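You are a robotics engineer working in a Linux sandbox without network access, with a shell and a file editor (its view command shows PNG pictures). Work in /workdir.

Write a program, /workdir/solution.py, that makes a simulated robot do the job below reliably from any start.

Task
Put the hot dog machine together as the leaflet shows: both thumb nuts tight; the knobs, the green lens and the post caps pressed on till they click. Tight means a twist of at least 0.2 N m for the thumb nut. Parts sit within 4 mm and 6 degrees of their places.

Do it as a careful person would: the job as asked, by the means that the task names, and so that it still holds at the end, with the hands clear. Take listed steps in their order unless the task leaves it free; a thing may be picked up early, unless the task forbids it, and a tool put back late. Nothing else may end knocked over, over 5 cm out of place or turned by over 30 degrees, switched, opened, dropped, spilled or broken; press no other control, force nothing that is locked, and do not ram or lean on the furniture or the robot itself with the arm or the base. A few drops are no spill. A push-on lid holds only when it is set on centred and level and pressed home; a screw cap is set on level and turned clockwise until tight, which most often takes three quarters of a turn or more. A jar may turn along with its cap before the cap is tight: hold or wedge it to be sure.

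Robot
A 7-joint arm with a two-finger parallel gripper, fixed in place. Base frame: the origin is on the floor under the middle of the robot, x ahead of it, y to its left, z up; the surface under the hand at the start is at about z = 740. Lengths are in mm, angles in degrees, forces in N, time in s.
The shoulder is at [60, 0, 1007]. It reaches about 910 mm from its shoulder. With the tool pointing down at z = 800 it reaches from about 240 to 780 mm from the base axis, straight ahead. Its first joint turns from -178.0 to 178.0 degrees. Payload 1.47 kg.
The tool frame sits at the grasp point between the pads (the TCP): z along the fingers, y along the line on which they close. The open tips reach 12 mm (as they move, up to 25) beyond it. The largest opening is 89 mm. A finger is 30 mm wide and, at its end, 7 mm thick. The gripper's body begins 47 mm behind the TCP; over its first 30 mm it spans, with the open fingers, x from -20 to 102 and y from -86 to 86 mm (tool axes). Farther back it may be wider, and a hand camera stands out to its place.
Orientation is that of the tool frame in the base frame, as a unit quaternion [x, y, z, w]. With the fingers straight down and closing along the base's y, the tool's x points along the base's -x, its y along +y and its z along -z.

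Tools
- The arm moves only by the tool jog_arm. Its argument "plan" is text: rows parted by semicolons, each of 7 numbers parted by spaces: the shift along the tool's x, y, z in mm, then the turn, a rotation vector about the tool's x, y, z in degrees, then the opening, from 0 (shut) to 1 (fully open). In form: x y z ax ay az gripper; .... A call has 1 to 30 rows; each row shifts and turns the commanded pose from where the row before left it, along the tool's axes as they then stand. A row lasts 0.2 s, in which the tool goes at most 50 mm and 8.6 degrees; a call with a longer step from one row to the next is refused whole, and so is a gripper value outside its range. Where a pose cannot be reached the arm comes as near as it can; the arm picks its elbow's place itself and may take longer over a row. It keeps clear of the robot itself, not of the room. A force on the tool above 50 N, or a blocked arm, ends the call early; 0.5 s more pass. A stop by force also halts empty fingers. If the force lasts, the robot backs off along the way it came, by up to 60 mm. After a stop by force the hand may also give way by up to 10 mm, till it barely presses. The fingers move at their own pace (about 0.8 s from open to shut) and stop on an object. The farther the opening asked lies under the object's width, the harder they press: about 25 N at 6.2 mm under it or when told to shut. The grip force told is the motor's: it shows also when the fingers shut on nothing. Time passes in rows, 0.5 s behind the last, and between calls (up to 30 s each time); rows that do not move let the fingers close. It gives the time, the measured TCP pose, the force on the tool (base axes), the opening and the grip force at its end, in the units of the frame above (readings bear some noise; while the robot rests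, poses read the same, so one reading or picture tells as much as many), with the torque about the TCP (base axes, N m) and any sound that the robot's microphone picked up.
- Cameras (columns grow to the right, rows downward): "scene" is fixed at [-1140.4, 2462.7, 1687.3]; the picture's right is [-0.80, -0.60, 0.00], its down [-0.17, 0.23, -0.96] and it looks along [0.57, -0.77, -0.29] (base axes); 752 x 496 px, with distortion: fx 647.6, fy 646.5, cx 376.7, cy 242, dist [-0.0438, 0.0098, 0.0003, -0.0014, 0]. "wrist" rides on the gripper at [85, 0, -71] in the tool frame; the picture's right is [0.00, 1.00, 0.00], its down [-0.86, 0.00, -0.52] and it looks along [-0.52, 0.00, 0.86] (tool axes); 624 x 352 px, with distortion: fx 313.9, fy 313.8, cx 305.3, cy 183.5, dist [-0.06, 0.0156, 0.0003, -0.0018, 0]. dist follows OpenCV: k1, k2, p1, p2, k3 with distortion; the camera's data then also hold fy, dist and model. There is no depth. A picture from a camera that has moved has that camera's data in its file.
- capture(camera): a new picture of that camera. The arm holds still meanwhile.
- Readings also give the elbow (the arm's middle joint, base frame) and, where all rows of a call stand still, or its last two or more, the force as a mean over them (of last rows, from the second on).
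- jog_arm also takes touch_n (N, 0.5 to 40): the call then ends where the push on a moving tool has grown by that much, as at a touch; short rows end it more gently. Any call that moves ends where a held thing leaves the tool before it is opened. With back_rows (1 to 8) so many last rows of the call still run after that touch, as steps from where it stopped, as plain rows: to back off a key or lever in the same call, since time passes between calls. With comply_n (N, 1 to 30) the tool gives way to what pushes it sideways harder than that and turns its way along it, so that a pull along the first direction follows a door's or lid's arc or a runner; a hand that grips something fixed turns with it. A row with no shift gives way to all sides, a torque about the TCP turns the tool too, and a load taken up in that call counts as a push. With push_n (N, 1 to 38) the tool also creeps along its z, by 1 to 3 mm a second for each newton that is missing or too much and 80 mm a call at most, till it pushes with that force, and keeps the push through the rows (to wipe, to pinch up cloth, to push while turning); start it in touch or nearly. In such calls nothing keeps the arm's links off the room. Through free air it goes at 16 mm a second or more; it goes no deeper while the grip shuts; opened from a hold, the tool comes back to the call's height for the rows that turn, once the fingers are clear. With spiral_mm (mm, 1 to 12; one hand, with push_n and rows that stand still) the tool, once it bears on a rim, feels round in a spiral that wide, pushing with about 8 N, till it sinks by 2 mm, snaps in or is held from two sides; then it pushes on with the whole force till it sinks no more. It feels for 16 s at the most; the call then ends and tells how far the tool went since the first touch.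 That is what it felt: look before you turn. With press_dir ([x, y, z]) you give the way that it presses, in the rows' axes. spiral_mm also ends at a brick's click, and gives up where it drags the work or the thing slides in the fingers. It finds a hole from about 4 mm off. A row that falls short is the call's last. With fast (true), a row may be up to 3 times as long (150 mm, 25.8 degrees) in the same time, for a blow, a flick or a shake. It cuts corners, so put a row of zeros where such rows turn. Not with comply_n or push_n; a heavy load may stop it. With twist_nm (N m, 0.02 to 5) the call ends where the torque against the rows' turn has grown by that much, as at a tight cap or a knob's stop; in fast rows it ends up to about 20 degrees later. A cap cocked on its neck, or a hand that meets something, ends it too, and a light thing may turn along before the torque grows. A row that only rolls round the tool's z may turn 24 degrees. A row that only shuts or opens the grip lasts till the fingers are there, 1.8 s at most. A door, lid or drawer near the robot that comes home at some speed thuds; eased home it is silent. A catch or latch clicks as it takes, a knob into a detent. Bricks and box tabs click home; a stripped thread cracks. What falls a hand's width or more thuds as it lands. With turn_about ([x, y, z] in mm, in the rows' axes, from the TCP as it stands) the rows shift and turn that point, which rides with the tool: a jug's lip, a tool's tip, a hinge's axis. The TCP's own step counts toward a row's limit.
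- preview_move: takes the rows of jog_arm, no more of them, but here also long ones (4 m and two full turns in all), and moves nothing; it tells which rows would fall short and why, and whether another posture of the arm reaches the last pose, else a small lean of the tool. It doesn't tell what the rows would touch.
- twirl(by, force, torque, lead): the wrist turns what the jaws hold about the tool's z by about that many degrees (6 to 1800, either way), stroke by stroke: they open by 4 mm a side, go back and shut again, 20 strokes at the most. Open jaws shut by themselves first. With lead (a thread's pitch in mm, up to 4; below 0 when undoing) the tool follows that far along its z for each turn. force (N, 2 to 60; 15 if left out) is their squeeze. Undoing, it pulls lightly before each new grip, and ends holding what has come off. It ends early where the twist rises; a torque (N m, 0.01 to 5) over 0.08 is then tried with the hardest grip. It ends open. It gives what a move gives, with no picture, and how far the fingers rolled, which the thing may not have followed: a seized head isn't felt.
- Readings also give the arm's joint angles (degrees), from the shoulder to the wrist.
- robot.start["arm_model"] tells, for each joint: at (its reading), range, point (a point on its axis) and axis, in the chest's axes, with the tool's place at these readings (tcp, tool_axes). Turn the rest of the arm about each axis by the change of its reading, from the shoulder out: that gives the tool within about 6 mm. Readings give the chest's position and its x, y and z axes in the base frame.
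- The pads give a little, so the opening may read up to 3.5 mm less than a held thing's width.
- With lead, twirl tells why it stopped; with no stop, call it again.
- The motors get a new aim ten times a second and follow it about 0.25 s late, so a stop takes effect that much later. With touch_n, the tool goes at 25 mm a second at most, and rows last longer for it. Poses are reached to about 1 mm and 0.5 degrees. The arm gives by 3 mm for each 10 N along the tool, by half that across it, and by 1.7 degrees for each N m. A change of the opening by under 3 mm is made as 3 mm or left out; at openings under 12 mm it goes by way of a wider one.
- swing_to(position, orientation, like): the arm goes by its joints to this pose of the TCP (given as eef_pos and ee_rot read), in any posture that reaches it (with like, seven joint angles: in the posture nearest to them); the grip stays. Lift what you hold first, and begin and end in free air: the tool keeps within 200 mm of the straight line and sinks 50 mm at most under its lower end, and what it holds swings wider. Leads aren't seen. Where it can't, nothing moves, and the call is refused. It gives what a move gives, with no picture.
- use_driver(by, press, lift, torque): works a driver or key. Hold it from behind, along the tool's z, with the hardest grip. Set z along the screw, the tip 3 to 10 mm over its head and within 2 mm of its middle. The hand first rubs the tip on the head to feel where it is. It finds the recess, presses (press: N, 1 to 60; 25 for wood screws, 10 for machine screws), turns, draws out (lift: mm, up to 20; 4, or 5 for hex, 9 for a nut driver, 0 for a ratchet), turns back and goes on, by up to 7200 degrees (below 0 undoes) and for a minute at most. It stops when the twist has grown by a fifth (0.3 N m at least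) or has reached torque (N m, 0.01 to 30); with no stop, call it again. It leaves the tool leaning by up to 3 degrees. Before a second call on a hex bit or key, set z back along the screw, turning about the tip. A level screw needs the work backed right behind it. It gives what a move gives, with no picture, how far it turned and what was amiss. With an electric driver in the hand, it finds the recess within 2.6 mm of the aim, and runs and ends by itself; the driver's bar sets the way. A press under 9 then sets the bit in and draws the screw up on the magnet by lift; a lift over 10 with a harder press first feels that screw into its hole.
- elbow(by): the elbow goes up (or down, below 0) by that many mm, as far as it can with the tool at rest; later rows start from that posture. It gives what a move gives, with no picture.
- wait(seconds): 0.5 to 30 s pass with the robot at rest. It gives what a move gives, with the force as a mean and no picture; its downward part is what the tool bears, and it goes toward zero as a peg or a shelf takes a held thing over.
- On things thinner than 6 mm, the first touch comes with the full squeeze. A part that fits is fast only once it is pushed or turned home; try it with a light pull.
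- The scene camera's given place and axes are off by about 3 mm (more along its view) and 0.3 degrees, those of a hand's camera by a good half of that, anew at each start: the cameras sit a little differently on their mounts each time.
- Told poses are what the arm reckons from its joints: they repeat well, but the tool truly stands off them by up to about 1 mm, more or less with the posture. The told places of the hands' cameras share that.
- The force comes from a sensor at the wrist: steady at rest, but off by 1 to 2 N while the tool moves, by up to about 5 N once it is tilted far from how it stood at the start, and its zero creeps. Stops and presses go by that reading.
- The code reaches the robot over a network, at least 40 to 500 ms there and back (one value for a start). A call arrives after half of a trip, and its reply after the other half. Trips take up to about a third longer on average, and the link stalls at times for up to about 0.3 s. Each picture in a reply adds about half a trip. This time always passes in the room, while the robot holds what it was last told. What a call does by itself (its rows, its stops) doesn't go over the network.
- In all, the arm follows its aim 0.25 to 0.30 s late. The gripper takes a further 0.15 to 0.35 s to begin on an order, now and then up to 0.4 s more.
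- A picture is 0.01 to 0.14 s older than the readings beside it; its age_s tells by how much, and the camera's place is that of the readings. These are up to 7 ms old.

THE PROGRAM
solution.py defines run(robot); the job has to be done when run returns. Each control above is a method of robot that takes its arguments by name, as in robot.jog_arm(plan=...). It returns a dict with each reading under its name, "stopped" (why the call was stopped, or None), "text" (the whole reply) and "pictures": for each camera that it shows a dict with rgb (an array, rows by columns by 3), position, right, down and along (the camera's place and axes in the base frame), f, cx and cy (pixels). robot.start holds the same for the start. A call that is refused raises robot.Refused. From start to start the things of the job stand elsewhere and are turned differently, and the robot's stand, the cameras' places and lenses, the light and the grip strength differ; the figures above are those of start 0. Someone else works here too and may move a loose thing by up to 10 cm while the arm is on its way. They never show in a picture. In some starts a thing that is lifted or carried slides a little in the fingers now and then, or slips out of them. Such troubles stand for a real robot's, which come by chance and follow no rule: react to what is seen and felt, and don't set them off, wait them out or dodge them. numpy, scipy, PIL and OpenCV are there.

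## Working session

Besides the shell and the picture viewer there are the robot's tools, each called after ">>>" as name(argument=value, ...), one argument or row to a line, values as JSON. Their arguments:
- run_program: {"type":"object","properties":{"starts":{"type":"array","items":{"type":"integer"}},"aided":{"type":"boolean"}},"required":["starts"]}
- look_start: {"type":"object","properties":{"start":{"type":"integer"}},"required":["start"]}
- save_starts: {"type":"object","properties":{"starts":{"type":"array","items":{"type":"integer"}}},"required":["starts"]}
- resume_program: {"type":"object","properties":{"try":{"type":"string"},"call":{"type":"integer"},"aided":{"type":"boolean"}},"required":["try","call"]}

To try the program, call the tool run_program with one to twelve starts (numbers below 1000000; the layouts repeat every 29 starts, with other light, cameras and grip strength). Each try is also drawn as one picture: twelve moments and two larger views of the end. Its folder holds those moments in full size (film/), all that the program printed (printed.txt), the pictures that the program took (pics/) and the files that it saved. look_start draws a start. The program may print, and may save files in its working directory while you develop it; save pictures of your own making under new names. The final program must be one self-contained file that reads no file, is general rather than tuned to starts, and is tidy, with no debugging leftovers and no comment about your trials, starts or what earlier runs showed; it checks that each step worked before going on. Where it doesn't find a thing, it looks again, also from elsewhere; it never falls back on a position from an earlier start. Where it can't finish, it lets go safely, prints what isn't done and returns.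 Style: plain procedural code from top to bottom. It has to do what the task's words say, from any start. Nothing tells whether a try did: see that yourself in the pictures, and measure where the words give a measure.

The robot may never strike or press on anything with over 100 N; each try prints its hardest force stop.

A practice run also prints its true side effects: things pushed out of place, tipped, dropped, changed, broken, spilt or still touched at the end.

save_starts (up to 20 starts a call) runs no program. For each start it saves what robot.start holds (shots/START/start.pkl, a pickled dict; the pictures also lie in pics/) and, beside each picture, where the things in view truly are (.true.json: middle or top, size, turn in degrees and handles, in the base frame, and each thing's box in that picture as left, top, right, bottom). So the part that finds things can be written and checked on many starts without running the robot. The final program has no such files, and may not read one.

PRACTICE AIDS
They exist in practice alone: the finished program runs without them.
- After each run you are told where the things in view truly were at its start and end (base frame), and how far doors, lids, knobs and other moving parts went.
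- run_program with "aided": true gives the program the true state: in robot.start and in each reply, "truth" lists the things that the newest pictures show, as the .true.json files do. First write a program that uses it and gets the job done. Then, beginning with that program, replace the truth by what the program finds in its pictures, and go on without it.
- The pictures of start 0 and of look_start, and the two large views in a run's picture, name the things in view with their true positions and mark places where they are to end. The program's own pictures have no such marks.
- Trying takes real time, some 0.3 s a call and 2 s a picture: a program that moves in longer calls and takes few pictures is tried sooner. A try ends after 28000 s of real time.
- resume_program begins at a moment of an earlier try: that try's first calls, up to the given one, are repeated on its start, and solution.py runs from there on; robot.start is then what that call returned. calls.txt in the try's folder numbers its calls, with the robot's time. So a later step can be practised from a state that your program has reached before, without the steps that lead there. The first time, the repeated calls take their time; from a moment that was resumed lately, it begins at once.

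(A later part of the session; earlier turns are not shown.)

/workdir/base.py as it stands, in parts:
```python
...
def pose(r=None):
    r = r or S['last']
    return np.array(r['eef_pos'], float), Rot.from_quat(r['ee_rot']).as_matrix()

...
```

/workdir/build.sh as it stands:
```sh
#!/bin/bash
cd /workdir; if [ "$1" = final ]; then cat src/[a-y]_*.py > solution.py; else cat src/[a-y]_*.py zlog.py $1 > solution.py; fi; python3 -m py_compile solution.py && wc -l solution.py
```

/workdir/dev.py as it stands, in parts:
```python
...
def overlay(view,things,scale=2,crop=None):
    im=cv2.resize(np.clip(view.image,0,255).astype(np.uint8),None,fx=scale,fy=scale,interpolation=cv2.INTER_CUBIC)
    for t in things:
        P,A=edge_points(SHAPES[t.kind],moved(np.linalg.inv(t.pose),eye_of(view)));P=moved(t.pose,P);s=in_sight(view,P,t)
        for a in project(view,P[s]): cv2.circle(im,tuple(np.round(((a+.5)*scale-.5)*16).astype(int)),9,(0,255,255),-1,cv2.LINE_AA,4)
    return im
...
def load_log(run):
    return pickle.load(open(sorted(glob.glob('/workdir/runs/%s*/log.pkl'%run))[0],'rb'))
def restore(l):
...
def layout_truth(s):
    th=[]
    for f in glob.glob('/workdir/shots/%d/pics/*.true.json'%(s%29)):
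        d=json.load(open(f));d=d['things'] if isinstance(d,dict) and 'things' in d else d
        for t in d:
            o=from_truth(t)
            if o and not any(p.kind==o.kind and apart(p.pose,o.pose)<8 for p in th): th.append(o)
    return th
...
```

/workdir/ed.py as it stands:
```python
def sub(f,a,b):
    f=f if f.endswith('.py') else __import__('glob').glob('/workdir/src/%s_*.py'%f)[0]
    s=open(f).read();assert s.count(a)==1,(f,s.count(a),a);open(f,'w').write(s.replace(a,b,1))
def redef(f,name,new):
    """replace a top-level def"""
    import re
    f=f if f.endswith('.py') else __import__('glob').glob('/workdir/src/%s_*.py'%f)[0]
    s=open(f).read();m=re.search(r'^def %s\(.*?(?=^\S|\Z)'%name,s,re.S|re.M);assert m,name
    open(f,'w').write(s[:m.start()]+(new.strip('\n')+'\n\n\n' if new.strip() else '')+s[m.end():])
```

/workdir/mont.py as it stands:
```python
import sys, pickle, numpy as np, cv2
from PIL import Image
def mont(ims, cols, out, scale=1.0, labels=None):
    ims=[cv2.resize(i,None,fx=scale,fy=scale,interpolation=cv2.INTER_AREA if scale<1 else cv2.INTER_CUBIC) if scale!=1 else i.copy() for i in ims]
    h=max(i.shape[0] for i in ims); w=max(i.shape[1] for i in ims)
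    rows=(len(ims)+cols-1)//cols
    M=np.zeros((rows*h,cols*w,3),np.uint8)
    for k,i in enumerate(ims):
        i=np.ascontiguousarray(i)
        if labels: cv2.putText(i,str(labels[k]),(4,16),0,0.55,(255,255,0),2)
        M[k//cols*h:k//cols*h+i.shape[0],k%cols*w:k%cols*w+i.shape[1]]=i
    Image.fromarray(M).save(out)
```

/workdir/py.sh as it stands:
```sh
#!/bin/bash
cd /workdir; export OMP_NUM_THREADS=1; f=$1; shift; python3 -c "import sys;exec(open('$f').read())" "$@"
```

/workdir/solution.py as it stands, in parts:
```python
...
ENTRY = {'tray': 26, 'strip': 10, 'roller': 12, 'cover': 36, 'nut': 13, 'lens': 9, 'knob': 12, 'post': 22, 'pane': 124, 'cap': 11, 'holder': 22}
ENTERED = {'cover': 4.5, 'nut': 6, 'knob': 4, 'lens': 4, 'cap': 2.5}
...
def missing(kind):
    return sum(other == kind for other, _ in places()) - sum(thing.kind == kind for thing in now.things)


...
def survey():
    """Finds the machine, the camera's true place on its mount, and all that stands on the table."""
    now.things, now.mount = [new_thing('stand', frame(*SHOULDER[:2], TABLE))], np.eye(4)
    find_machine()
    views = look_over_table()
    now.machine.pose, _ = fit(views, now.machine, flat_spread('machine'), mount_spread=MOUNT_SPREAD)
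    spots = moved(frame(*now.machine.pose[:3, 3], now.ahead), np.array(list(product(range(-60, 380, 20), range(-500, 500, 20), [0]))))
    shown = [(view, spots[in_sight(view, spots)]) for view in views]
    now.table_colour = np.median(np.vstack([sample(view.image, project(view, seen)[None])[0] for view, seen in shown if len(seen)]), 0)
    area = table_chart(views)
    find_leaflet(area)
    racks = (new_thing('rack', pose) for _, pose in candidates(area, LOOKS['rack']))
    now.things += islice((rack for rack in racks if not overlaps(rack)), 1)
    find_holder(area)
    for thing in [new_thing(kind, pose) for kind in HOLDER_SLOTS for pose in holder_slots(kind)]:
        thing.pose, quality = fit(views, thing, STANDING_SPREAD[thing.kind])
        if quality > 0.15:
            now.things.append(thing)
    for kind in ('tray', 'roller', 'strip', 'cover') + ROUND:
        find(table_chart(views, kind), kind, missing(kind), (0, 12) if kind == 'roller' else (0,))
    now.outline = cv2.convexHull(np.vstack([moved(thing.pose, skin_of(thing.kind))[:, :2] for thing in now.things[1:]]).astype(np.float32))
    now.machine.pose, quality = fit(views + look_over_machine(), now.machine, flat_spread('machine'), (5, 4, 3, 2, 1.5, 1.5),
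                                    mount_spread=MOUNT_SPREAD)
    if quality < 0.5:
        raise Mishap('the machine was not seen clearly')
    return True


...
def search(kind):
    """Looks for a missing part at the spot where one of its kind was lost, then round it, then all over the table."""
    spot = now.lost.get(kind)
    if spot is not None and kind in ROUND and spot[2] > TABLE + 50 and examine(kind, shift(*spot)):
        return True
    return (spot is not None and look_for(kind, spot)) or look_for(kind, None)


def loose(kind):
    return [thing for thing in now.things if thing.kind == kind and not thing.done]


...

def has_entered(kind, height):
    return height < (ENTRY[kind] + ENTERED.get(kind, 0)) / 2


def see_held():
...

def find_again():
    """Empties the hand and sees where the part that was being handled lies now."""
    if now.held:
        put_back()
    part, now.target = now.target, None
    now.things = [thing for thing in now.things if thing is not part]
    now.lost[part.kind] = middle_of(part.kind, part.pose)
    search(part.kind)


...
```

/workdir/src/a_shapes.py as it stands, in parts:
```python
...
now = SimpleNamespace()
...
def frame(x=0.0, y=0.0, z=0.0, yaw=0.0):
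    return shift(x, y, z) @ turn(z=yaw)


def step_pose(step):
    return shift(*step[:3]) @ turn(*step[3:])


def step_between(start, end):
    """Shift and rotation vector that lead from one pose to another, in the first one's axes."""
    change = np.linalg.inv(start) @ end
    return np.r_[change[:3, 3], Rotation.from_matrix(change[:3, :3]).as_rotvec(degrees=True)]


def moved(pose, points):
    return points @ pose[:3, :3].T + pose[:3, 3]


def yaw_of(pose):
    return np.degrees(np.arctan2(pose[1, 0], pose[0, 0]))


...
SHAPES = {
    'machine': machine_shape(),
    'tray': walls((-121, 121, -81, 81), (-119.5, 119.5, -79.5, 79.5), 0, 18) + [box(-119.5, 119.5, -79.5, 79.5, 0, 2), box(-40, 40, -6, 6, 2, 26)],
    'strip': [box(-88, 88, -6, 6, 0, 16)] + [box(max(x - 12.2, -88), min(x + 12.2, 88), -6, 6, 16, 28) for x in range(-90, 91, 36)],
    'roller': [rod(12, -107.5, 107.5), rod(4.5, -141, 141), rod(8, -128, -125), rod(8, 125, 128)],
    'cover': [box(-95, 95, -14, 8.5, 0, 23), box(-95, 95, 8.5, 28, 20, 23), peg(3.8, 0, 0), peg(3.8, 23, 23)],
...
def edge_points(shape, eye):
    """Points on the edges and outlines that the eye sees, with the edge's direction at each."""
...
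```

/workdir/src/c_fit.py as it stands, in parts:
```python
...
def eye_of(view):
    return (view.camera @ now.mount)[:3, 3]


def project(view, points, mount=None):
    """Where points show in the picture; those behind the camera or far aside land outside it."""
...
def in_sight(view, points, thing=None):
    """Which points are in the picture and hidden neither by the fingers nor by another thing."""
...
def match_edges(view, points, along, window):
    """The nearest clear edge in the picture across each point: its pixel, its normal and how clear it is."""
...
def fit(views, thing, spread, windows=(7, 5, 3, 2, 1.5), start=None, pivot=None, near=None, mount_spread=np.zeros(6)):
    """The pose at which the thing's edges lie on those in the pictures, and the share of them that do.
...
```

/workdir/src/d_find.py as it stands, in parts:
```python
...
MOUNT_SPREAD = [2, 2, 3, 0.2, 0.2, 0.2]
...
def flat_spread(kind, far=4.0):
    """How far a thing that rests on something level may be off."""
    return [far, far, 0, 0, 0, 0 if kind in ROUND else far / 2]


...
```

```bash
cd /workdir; cat > tmp/m273.py <<'E'
from dev import *
for run in ('054_start273','054_start274','054_start281','043_start97'):
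    L=load_log(run)
    ids=[i for i,l in enumerate(L[:25]) if 'look_over' in l['tag'] or 'look_round' in l['tag']]
    last=max(i for i in ids if i<20)
    vs=[restore(L[i]) for i in ids if 2<=i<=last]
    restore(L[last+1])
    print(run,len(vs),'mount',step_between(np.eye(4),now.mount).round(2),'mach',now.machine.pose[:3,3].round(1),round(yaw_of(now.machine.pose),2))
    th=[t for t in layout_truth(int(run.split('start')[1])) if t.kind=='machine'][0]
    print('  truth',th.pose[:3,3].round(1),round(yaw_of(th.pose),1))
    print('  per view q',[round(fit([v],now.machine,[.001,0,0,0,0,0],(1.5,))[1],2) for v in vs])
    print('  per view free q',[(round(q,2),step_between(now.machine.pose,p).round(1).tolist()) for p,q in (fit([v],now.machine,[3,3,3,0,0,1],(3,2,1.5)) for v in vs[-7:])])
    for k in range(2):
        now.machine.pose,q=fit(vs,now.machine,flat_spread('machine'),(5,4,3,2,1.5,1.5),mount_spread=MOUNT_SPREAD)
        print('  again',round(q,2),step_between(np.eye(4),now.mount).round(2),now.machine.pose[:3,3].round(1),round(yaw_of(now.machine.pose),2))
E
./py.sh tmp/m273.py
```

```text
054_start273 16 mount [ 0.36  2.07  3.12 -0.21  0.43 -0.24] mach [430.2 -65.9 740. ] -92.61
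  truth [431.5 -64.7 740. ] -93.0
  per view q [np.float64(0.79), np.float64(0.92), np.float64(0.8), np.float64(0.87), np.float64(0.65), np.float64(0.66), np.float64(0.54), np.float64(0.94), 0.0, np.float64(0.37), np.float64(0.89), np.float64(0.53), np.float64(0.34), np.float64(0.63), np.float64(0.24), np.float64(0.33)]
  per view free q [(np.float64(0.49), [1.5, -1.5, -2.1, 0.0, 0.0, -0.2]), (np.float64(0.91), [-0.1, 0.0, 0.1, 0.0, 0.0, -0.0]), (np.float64(0.55), [-0.6, -0.1, 0.3, 0.0, 0.0, 0.2]), (np.float64(0.35), [0.2, -0.1, -0.1, 0.0, 0.0, -0.1]), (np.float64(0.76), [-0.1, -0.8, -1.0, 0.0, 0.0, -0.1]), (np.float64(0.8), [0.8, 0.9, -0.7, 0.0, 0.0, -0.2]), (np.float64(0.46), [0.6, 0.1, -0.6, 0.0, 0.0, -0.1])]
  again 0.64 [ 0.4   2.13  3.14 -0.21  0.43 -0.23] [430.1 -65.9 740. ] -92.61
  again 0.64 [ 0.48  2.19  3.16 -0.21  0.43 -0.23] [430.1 -66.  740. ] -92.62
054_start274 16 mount [-1.13  0.39 -2.35  0.09  0.11  0.  ] mach [451.6 105.6 740. ] -85.53
  truth [451.4 104.3 740. ] -86.0
  per view q [np.float64(0.92), np.float64(0.91), np.float64(0.87), 0.0, np.float64(0.7), np.float64(0.35), np.float64(0.83), np.float64(0.77), np.float64(0.92), np.float64(0.89), np.float64(0.9), np.float64(0.96), np.float64(0.76), np.float64(0.7), np.float64(0.67), np.float64(0.72)]
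  per view free q [(np.float64(0.97), [0.0, -0.4, -0.1, 0.0, 0.0, 0.0]), (np.float64(0.92), [0.1, 0.2, 0.5, 0.0, 0.0, 0.1]), (np.float64(0.95), [-0.1, -0.1, 0.1, 0.0, 0.0, 0.0]), (np.float64(0.83), [0.1, 0.3, 0.2, 0.0, 0.0, -0.0]), (np.float64(0.81), [-0.4, 0.2, 0.3, 0.0, 0.0, 0.0]), (np.float64(0.8), [0.4, 0.0, 0.2, 0.0, 0.0, -0.0]), (np.float64(0.69), [0.3, 0.1, -0.3, 0.0, 0.0, -0.0])]
  again 0.82 [-1.13  0.38 -2.35  0.09  0.11  0.  ] [451.6 105.6 740. ] -85.53
  again 0.82 [-1.14  0.38 -2.35  0.08  0.11  0.  ] [451.6 105.6 740. ] -85.53
054_start281 16 mount [ 0.79 -0.32  1.23 -0.13  0.09  0.02] mach [375.6 -36.8 740. ] -89.02
  truth [375.5 -36.4 740. ] -89.0
  per view q [np.float64(0.83), np.float64(0.95), np.float64(0.73), 0.0, np.float64(0.86), np.float64(0.56), np.float64(0.55), np.float64(0.67), 0.0, np.float64(0.87), np.float64(0.86), np.float64(0.85), np.float64(0.78), np.float64(0.78), np.float64(0.7), np.float64(0.69)]
  per view free q [(np.float64(0.88), [0.5, -0.5, -0.5, 0.0, 0.0, -0.0]), (np.float64(0.9), [0.2, -0.1, -0.1, 0.0, 0.0, -0.0]), (np.float64(0.85), [0.1, 0.2, 0.1, 0.0, 0.0, 0.1]), (np.float64(0.78), [-0.1, 0.1, -0.2, 0.0, 0.0, 0.1]), (np.float64(0.77), [0.0, -0.1, -0.5, 0.0, 0.0, 0.1]), (np.float64(0.71), [-0.4, 0.0, 0.1, 0.0, 0.0, 0.1]), (np.float64(0.71), [-0.2, -0.2, -0.1, 0.0, 0.0, 0.1])]
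  again 0.8 [ 0.8  -0.32  1.23 -0.13  0.09  0.01] [375.6 -36.8 740. ] -89.02
  again 0.8 [ 0.8  -0.33  1.23 -0.13  0.09  0.01] [375.6 -36.8 740. ] -89.02
043_start97 16 mount [ 2.01  2.36 -1.72  0.03 -0.23  0.04] mach [ 392.  -101.4  740. ] -94.52
  truth [ 392.4 -100.8  740. ] -95.0
  per view q [np.float64(0.81), np.float64(0.89), np.float64(0.78), np.float64(0.09), np.float64(0.75), np.float64(0.6), np.float64(0.6), np.float64(0.52), 0.0, np.float64(0.59), np.float64(0.81), np.float64(0.73), np.float64(0.77), np.float64(0.76), np.float64(0.57), np.float64(0.69)]
  per view free q [(np.float64(0.84), [-0.2, -0.8, 0.2, 0.0, 0.0, 0.0]), (np.float64(0.89), [-0.3, -0.4, -0.1, 0.0, 0.0, -0.0]), (np.float64(0.85), [0.9, -0.1, 0.2, 0.0, 0.0, -0.0]), (np.float64(0.82), [0.0, 0.2, 0.1, 0.0, 0.0, -0.1]), (np.float64(0.76), [0.1, 0.1, 0.1, 0.0, 0.0, 0.0]), (np.float64(0.78), [0.7, 0.2, -0.3, 0.0, 0.0, -0.1]), (np.float64(0.75), [-0.1, 0.3, 0.1, 0.0, 0.0, -0.0])]
  again 0.74 [ 1.99  2.35 -1.7   0.03 -0.23  0.04] [ 392.  -101.4  740. ] -94.52
  again 0.74 [ 1.99  2.36 -1.7   0.04 -0.23  0.04] [ 392.  -101.4  740. ] -94.52
```

```bash
cd /workdir; cat > tmp/m273b.py <<'E'
from dev import *
import time
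run='054_start273'
L=load_log(run)
ids=[i for i,l in enumerate(L[:25]) if 'look_over' in l['tag'] or 'look_round' in l['tag']]
last=max(i for i in ids if i<20)
vs=[restore(L[i]) for i in ids if 2<=i<=last]
restore(L[last+1])
print([ (v.focal.round(1).tolist(),v.centre.round(1).tolist(),np.round(v.bend,4).tolist()) for v in vs[:1]])
p0,m0=now.machine.pose,now.mount
rng=np.random.default_rng(1)
for k in range(10):
    t=time.time()
    now.mount=step_pose(rng.normal(size=6)*[2,2,3,.25,.25,.25])
    now.machine.pose=p0@step_pose(rng.normal(size=6)*[1,1,0,0,0,.1])
    for j in range(2):
        now.machine.pose,q=fit(vs,now.machine,flat_spread('machine'),(7,5,4,3,2,1.5,1.5),mount_spread=MOUNT_SPREAD)
    print(round(q,2),step_between(np.eye(4),now.mount).round(2),now.machine.pose[:3,3].round(1),round(yaw_of(now.machine.pose),2),round(time.time()-t,1))
now.machine.pose,now.mount=p0,m0
mont([overlay(v,[now.machine],1.5) for v in vs[-4:]],2,'/workdir/tmp/a.png',1,list('abcd'))
E
./py.sh tmp/m273b.py
```

```text
[([313.9, 313.8], [305.3, 183.5], [-0.06, 0.0156, 0.0003, -0.0018, 0.0])]
0.67 [-1.95  0.54  2.08 -0.19  0.46 -0.46] [432.2 -63.9 740. ] -92.45 17.5
0.67 [-1.96  0.54  2.08 -0.19  0.46 -0.46] [432.2 -63.9 740. ] -92.45 17.0
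0.35 [-5.19  0.31 -0.13  0.78  0.19  0.48] [428.4 -68.4 740. ] -93.35 16.3
0.38 [-1.8  -1.15 -2.71 -0.09 -0.06 -0.15] [429.1 -62.7 740. ] -92.96 17.8
0.67 [-1.95  0.54  2.08 -0.19  0.46 -0.46] [432.2 -63.9 740. ] -92.45 18.1
0.67 [-1.95  0.54  2.08 -0.19  0.46 -0.46] [432.2 -63.9 740. ] -92.45 17.9
0.67 [-1.95  0.54  2.08 -0.19  0.46 -0.46] [432.2 -63.9 740. ] -92.45 17.0
0.67 [-1.95  0.54  2.08 -0.19  0.46 -0.46] [432.2 -63.9 740. ] -92.45 17.8
0.67 [-1.94  0.54  2.08 -0.19  0.46 -0.46] [432.2 -63.9 740. ] -92.45 17.7
0.67 [-1.95  0.54  2.08 -0.19  0.46 -0.46] [432.2 -63.9 740. ] -92.45 17.4
```

View /workdir/tmp/a.png

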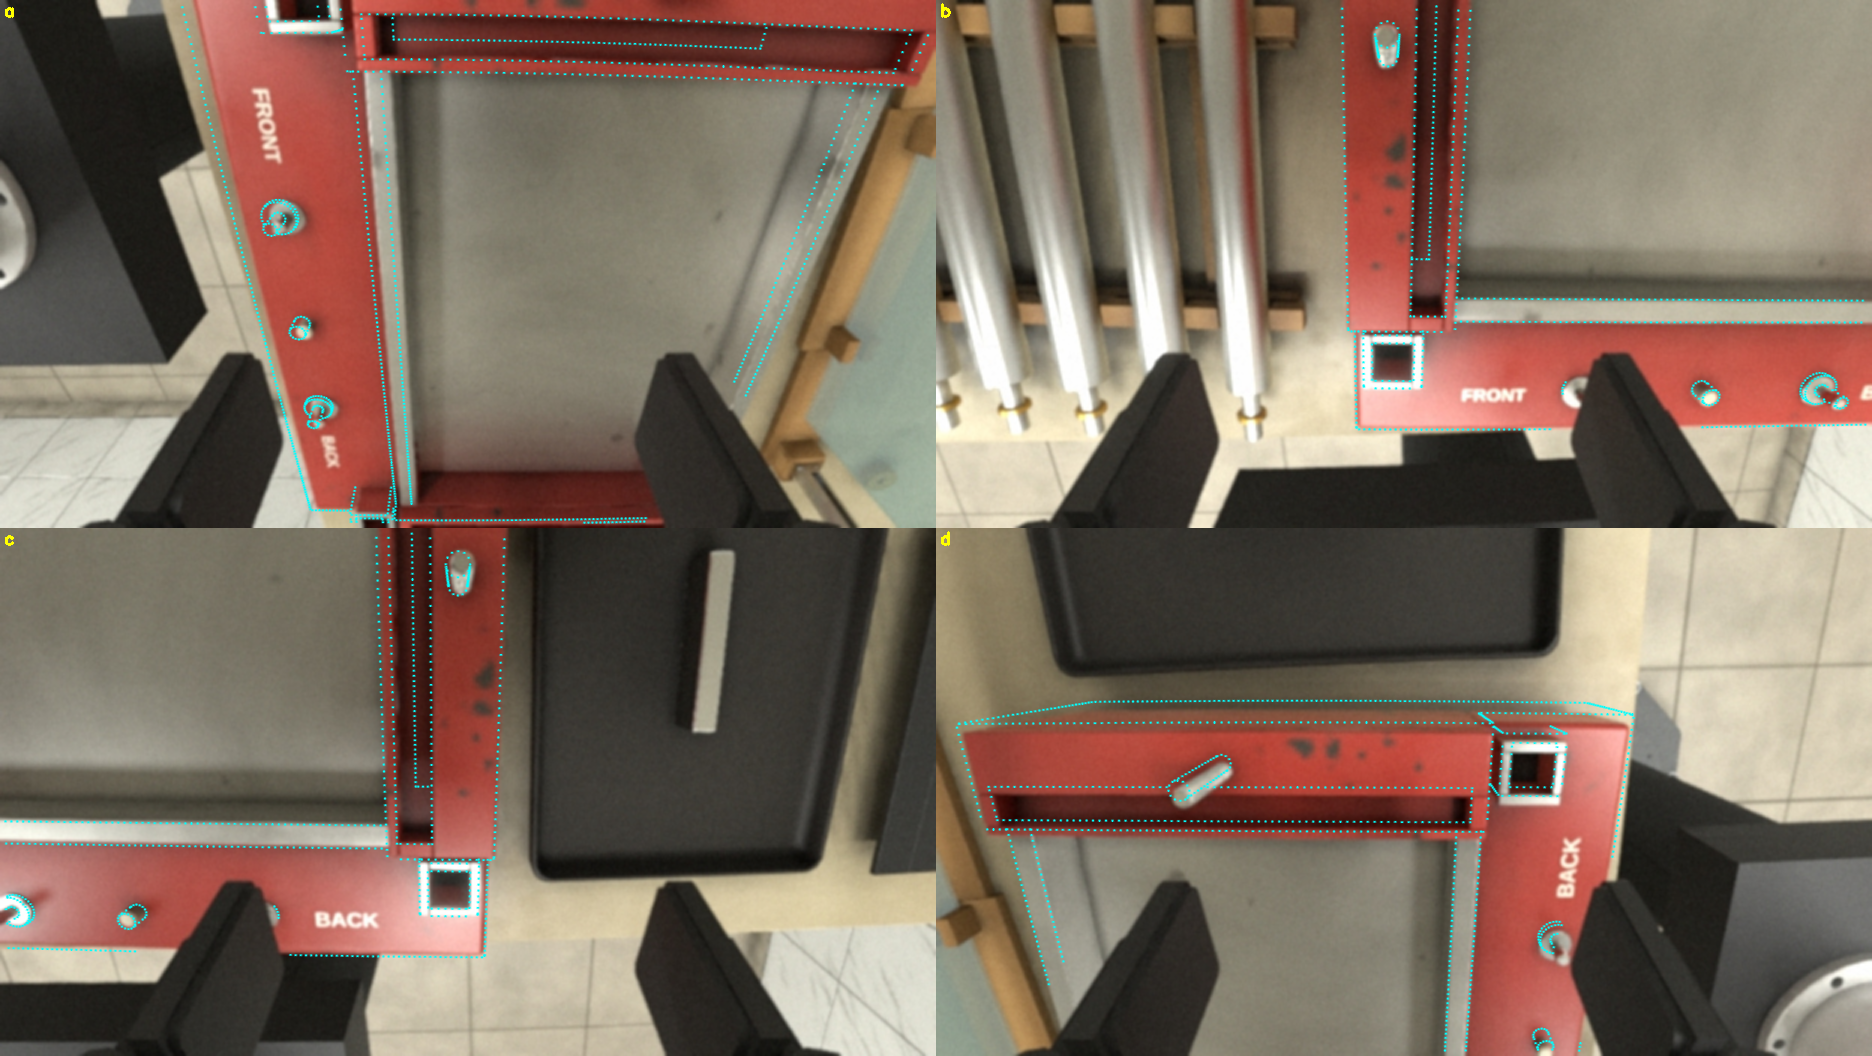

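```bash
cd /workdir; cat > tmp/m273c.py <<'E'
from dev import *
import time
from scipy.optimize import least_squares
def go(run,starts):
    L=load_log(run)
    ids=[i for i,l in enumerate(L[:25]) if 'look_over' in l['tag'] or 'look_round' in l['tag']]
    last=max(i for i in ids if i<20)
    vs=[restore(L[i]) for i in ids if 2<=i<=last]
    restore(L[last+1])
    print(run,vs[0].focal,vs[0].centre,vs[0].bend)
    if starts: now.mount=step_pose(np.array(starts[0]));now.machine.pose=frame(*starts[1])
    f0,c0=vs[0].focal.copy(),vs[0].centre.copy();m=now.machine;p0,m0=m.pose,now.mount
    x=np.zeros(12)
    def put(x):
        m.pose=p0@frame(x[0],x[1],0,x[2]);now.mount=m0@step_pose(x[3:9])
        for v in vs: v.focal=f0*(1+x[9]/100);v.centre=c0+x[10:12]
    for w in (5,4,3,2,2,1.5,1.5):
        put(x);P=[]
        for v in vs:
            pts,al=edge_points(SHAPES['machine'],moved(np.linalg.inv(m.pose),eye_of(v)))
            s=in_sight(v,moved(m.pose,pts),m)
            if s.sum()>5: P.append((v,pts[s])+match_edges(v,moved(m.pose,pts[s]),al[s]@m.pose[:3,:3].T,w))
        def res(x):
            put(x);return np.concatenate([((project(v,moved(m.pose,p))-px)*n).sum(1) for v,p,px,n,_ in P])
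        W=np.concatenate([p[4] for p in P])
        x=least_squares(lambda x:res(x)*np.sqrt(W),x,loss='cauchy',f_scale=w/4,x_scale=[1,1,.2,1,1,1,.2,.2,.2,.3,1,1],max_nfev=6).x
    r=res(x)
    print('  q',((abs(r)<.8)&(W>.25)).mean().round(2),'mach',m.pose[:3,3].round(1),round(yaw_of(m.pose),2),'mount',step_between(np.eye(4),now.mount).round(2),'lens',x[9:].round(2))
go('054_start273',None)
go('054_start273',([-1.95,.54,2.08,-.19,.46,-.46],(432.2,-63.9,740,-92.45)))
for r in ('054_start274','054_start281','043_start97'): go(r,None)
E
./py.sh tmp/m273c.py
```

```text
054_start273 [313.9 313.8] [305.3 183.5] [-0.06  0.02  0.   -0.    0.  ]
  q 0.65 mach [429.8 -66.  740. ] -92.63 mount [ 0.61  2.47  1.97 -0.09  0.41 -0.23] lens [ 0.41 -0.06 -0.61]
054_start273 [313.9 313.8] [305.3 183.5] [-0.06  0.02  0.   -0.    0.  ]
  q 0.67 mach [432.2 -63.9 740. ] -92.45 mount [-1.96  0.48  2.66  0.01  0.48 -0.47] lens [-0.23  0.18 -1.25]
054_start274 [313.9 313.8] [305.3 183.5] [-0.06  0.02  0.   -0.    0.  ]
  q 0.83 mach [451.6 105.5 740. ] -85.53 mount [-1.7   0.27 -2.13  0.15 -0.06  0.02] lens [-0.04 -1.58 -0.49]
054_start281 [313.9 313.8] [305.3 183.5] [-0.06  0.02  0.   -0.    0.  ]
  q 0.8 mach [375.6 -36.9 740. ] -89.03 mount [ 0.73 -0.34  1.56 -0.16 -0.02  0.04] lens [-0.14 -0.75  0.17]
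043_start97 [313.9 313.8] [305.3 183.5] [-0.06  0.02  0.   -0.    0.  ]
  q 0.75 mach [ 392.  -101.4  740. ] -94.52 mount [ 1.94  2.37 -1.73 -0.02 -0.28  0.04] lens [-0.01 -0.32  0.32]
```

```bash
cd /workdir; cat > tmp/m273d.py <<'E'
from dev import *
run='054_start273'
L=load_log(run)
ids=[i for i,l in enumerate(L[:25]) if 'look_over' in l['tag'] or 'look_round' in l['tag']]
last=max(i for i in ids if i<20)
vs=[restore(L[i]) for i in ids if 2<=i<=last]
restore(L[last+1])
now.mount=step_pose(np.array([-1.95,.54,2.08,-.19,.46,-.46]));now.machine.pose=frame(432.2,-63.9,740,-92.45)
for v in vs:
    p,q=fit([v],now.machine,[3,3,0,0,0,1],(7,5,3,2,1.5))
    print(v.tool[:3,3].round(),round(yaw_of(v.tool)),round(float(fit([v],now.machine,[.001,0,0,0,0,0],(1.5,))[1]),2),round(float(q),2),p[:2,3].round(1),round(yaw_of(p),2))
mont([overlay(v,[now.machine],1.5) for v in vs[-7:-1]],2,'/workdir/tmp/a.png',1,list('abcdef'))
E
./py.sh tmp/m273d.py; grep -n "machine" runs/054_start273/printed.txt | head; grep -n "^ *\(2[0-9]\|3[0-9]\|4[0-9]\)\b" runs/054_start273/calls.txt | cut -c1-150 | head -30
```

```text
[ 374.  260. 1138.] 40 0.7 0.85 [432.  -62.8] -92.43
[ 468.  -18. 1138.] -2 0.92 0.92 [432.3 -63.8] -92.34
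[ 351. -286. 1138.] -45 0.7 0.81 [432.5 -65. ] -92.42
[ 283. -532. 1127.] -68 0.53 0.6 [432.2 -65. ] -92.28
[ 493. -383. 1128.] -42 0.57 0.74 [430.7 -64.5] -92.5
[ 617. -154. 1128.] -15 0.49 0.68 [431.2 -64.8] -92.49
[ 628.  106. 1127.] 11 0.34 0.68 [431.9 -65.3] -92.47
[ 523.  345. 1128.] 37 0.97 0.9 [432.2 -64.2] -92.93
[ 325.  514. 1128.] 63 0.0 0.0 [432.2 -63.9] -92.45
[ 430.  -81. 1010.] 87 0.59 0.81 [433.  -64.6] -92.55
[ 456.  -67. 1018.] -3 0.85 0.87 [432.2 -63.5] -92.38
[ 430.  -51. 1011.] -92 0.53 0.85 [432.2 -62.3] -92.31
[373.   2. 920.] 88 0.64 0.67 [431.7 -63.9] -92.51
[352.  87. 900.] -2 0.49 0.77 [432.1 -63.3] -92.5
[ 338. -212.  901.] -2 0.72 0.8 [432.4 -64.3] -92.63
[ 365. -187.  901.] -93 0.48 0.63 [432.  -64.4] -92.51
20:20 31.7 s swing_to
21:21 32.0 s capture
22:22 33.7 s swing_to
23:23 34.0 s capture
24:24 35.9 s swing_to
25:25 36.1 s capture
26:26 73.0 s jog_arm
27:27 76.0 s jog_arm
28:28 77.8 s swing_to
29:29 78.0 s capture
30:30 82.3 s jog_arm
31:31 83.6 s swing_to
32:32 83.9 s capture
33:33 88.2 s jog_arm
34:34 89.5 s swing_to
35:35 89.7 s capture
36:36 96.7 s jog_arm
37:37 98.2 s swing_to
38:38 98.4 s capture
39:39 103.6 s jog_arm
40:40 105.1 s swing_to
41:41 105.3 s capture
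42:42 110.4 s jog_arm
43:43 112.0 s swing_to
44:44 112.3 s capture
45:45 116.8 s jog_arm
46:46 118.3 s swing_to
47:47 118.6 s capture
48:48 132.3 s jog_arm
49:49 133.6 s swing_to
```

View /workdir/tmp/a.png

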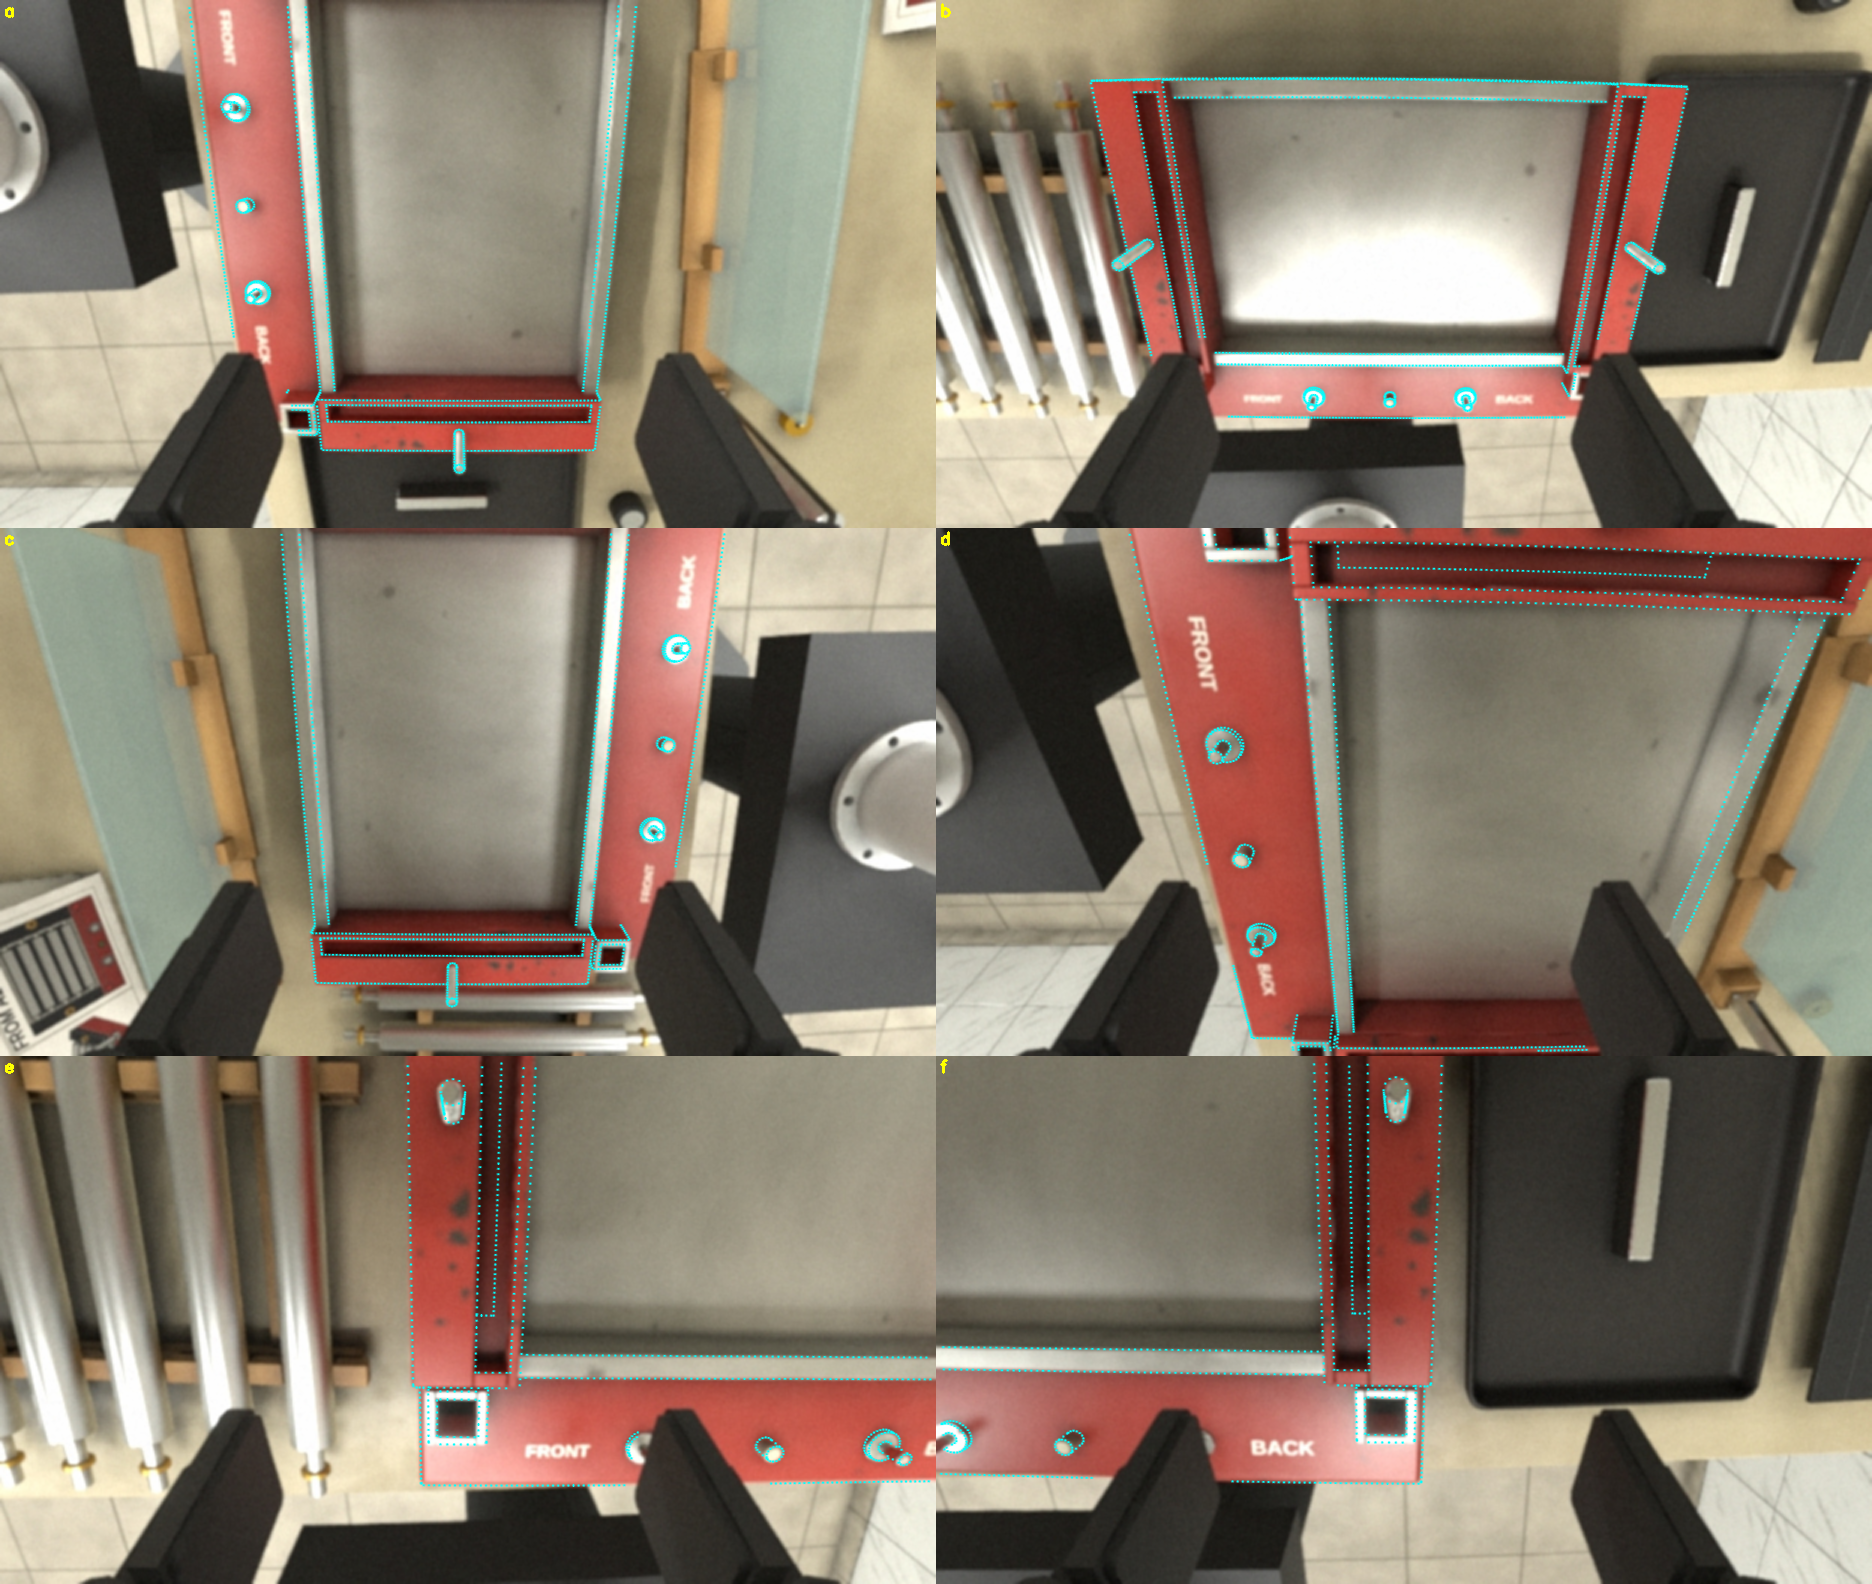

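```bash
cd /workdir; cat > tmp/mall.py <<'E'
from dev import *
import time
runs=sorted(os.path.basename(os.path.dirname(f)) for f in glob.glob('runs/0[45]*/log.pkl'))
runs=['054_start273']+[r for r in runs if r[:3] in('042','044','054','043') and r!='054_start273']
part=int(sys.argv[1])
for run in runs[part::2][:int(sys.argv[2])]:
    L=load_log(run)[:25]
    near=[i for i,l in enumerate(L) if 'look_over_machine' in l['tag']]
    if not near: continue
    far=list(range(near[0]-9,near[0]))
    F=[restore(L[i]) for i in far];N=[restore(L[i]) for i in near]
    restore(L[near[0]]);m=now.machine;p0,m0=m.pose,now.mount;out=[]
    def res(q): out.append('%.2f %s %s'%(q,np.round(step_between(np.eye(4),now.mount)[:3],1),np.round(m.pose[:2,3],1)))
    m.pose,q=fit(F+N,m,flat_spread('machine'),(5,4,3,2,1.5,1.5),mount_spread=MOUNT_SPREAD);res(q)
    m.pose,now.mount=p0,m0
    m.pose,q=fit(F+N,m,flat_spread('machine'),(12,9,7,5,4,3,2,1.5),mount_spread=MOUNT_SPREAD);res(q)
    m.pose,now.mount=p0,np.eye(4)
    m.pose,q=fit(N,m,flat_spread('machine'),(12,9,7,5),mount_spread=MOUNT_SPREAD)
    m.pose,q=fit(F+N,m,flat_spread('machine'),(4,3,2,1.5,1.5),mount_spread=MOUNT_SPREAD);res(q)
    print(run,' | '.join(out),flush=True)
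E
export OMP_NUM_THREADS=1 OPENBLAS_NUM_THREADS=1; (timeout 280 ./py.sh tmp/mall.py 0 10 > tmp/m0.txt &  timeout 280 ./py.sh tmp/mall.py 1 10 > tmp/m1.txt; wait); cat tmp/m0.txt tmp/m1.txt
```

```text
054_start273 0.64 [0.3 2.1 3.1] [430.2 -65.9] | 0.67 [-1.9  0.5  2.1] [432.2 -63.9] | 0.67 [-1.9  0.5  2.1] [432.2 -63.9]
042_start205 0.78 [-0.2 -1.9  0.5] [432.9 -53.8] | 0.79 [-0.2 -1.9  0.5] [432.9 -53.8] | 0.78 [-0.2 -1.9  0.5] [432.9 -53.8]
042_start212 0.79 [ 0.4 -0.1 -1.9] [427.9 -55.7] | 0.79 [ 0.4 -0.1 -1.9] [427.9 -55.7] | 0.79 [ 0.4 -0.1 -1.9] [427.9 -55.7]
042_start214 0.83 [-0.9 -0.3  1.8] [375.8  52.1] | 0.83 [-0.9 -0.3  1.8] [375.8  52.1] | 0.83 [-0.9 -0.3  1.8] [375.8  52.1]
042_start218 0.84 [ 0.5  1.7 -1.6] [378.9 -41.8] | 0.84 [ 0.5  1.7 -1.6] [378.9 -41.8] | 0.84 [ 0.5  1.7 -1.6] [378.9 -41.8]
042_start220 0.84 [ 1.7  1.  -0.5] [448.  115.2] | 0.84 [ 1.7  1.  -0.5] [448.  115.2] | 0.84 [ 1.7  1.  -0.5] [448.  115.2]
042_start224 0.83 [0.4 2.1 3. ] [442.2 -47.6] | 0.83 [0.4 2.1 3. ] [442.2 -47.6] | 0.83 [0.4 2.1 3. ] [442.2 -47.6]
043_start153 0.79 [-0.2  0.9 -2.3] [452.9  62.5] | 0.79 [-0.2  0.9 -2.3] [452.9  62.5] | 0.79 [-0.2  0.9 -2.3] [452.9  62.5]
043_start204 0.83 [1.3 0.6 2. ] [376.5 -48.6] | 0.83 [1.3 0.6 2. ] [376.5 -48.6] | 0.83 [1.3 0.6 2. ] [376.5 -48.6]
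043_start97 0.74 [ 2.   2.3 -1.7] [ 392.  -101.4] | 0.74 [ 2.   2.4 -1.7] [ 392.  -101.4] | 0.74 [ 2.   2.4 -1.7] [ 392.  -101.4]
042_start204 0.81 [1.1 0.7 2.2] [376.4 -48.7] | 0.81 [1.1 0.7 2.2] [376.4 -48.7] | 0.81 [1.1 0.7 2.2] [376.4 -48.7]
042_start209 0.87 [0.2 1.1 0.5] [436.7  13.5] | 0.87 [0.2 1.1 0.5] [436.7  13.5] | 0.87 [0.2 1.1 0.5] [436.7  13.5]
042_start213 0.76 [-0.8 -1.1 -7.4] [ 392.1 -100.5] | 0.76 [-0.8 -1.1 -7.4] [ 392.1 -100.5] | 0.76 [-0.8 -1.1 -7.4] [ 392.1 -100.5]
042_start217 0.84 [-0.7 -1.  -0.6] [378.1 101.7] | 0.84 [-0.7 -1.  -0.6] [378.1 101.7] | 0.84 [-0.7 -1.  -0.6] [378.1 101.7]
042_start219 0.78 [-1.1  0.3 -3.6] [354.  336.8] | 0.78 [-1.1  0.3 -3.6] [354.  336.8] | 0.78 [-1.1  0.3 -3.6] [354.  336.8]
042_start221 0.85 [ 0.9  2.3 -3.1] [369.  -33.8] | 0.85 [ 0.9  2.3 -3.1] [369.  -33.8] | 0.85 [ 0.9  2.3 -3.1] [369.  -33.8]
043_start145 0.81 [ 1.4  0.7 -1.8] [406.9 117.2] | 0.80 [ 1.4  0.7 -1.7] [406.9 117.2] | 0.81 [ 1.4  0.7 -1.8] [406.9 117.2]
043_start164 0.80 [1.  0.6 0.9] [418.7 -38.2] | 0.80 [1.  0.6 0.9] [418.7 -38.2] | 0.80 [1.  0.6 0.9] [418.7 -38.2]
043_start219 0.79 [-0.7  0.8 -3.6] [353.9 336.7] | 0.79 [-0.8  0.8 -3.6] [353.9 336.7] | 0.79 [-0.8  0.8 -3.6] [353.9 336.7]
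044_start225 0.80 [-0.2  1.1 -2. ] [371.7  42.9] | 0.80 [-0.2  1.1 -2. ] [371.7  42.9] | 0.80 [-0.2  1.1 -2. ] [371.7  42.9]
```

```bash
cd /workdir; cp -r src tmp/src_054; python3 - <<'E'
from ed import *
sub('f',"flat_spread('machine'), (5, 4, 3, 2, 1.5, 1.5),","flat_spread('machine'), (12, 9, 7, 5, 4, 3, 2, 1.5),")
sub('g',"""def has_entered(kind, height):
    return height < (ENTRY[kind] + ENTERED.get(kind, 0)) / 2
""","""def has_entered(kind, height):
    \"\"\"Whether a part at this height above its seat is on its way in; a roller gets half way with one end alone.\"\"\"
    return height < (ENTRY[kind] + ENTERED.get(kind, 0)) * (0.37 if kind == 'roller' else 0.5)
""")
sub('g',"""        find_again()
    if not loose(kind) and""","""        find_again()
    if loose(kind) and missing(kind) > 0 and now.daring > 2:
        search(kind)
    if not loose(kind) and""")
E
./build.sh final; python3 -c "import ast;ast.parse(open('solution.py').read())"; wc -l solution.py; grep -c zlog solution.py; diff -r tmp/src_054 src; cp solution.py tmp/final_055.py
```

```text
1693 solution.py
1693 solution.py
0
diff -r tmp/src_054/f_survey.py src/f_survey.py
162c162
<     now.machine.pose, quality = fit(views + look_over_machine(), now.machine, flat_spread('machine'), (5, 4, 3, 2, 1.5, 1.5),
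---
>     now.machine.pose, quality = fit(views + look_over_machine(), now.machine, flat_spread('machine'), (12, 9, 7, 5, 4, 3, 2, 1.5),
diff -r tmp/src_054/g_steps.py src/g_steps.py
100c100,101
<     return height < (ENTRY[kind] + ENTERED.get(kind, 0)) / 2
---
>     """Whether a part at this height above its seat is on its way in; a roller gets half way with one end alone."""
>     return height < (ENTRY[kind] + ENTERED.get(kind, 0)) * (0.37 if kind == 'roller' else 0.5)
378a380,381
>     if loose(kind) and missing(kind) > 0 and now.daring > 2:
>         search(kind)
```

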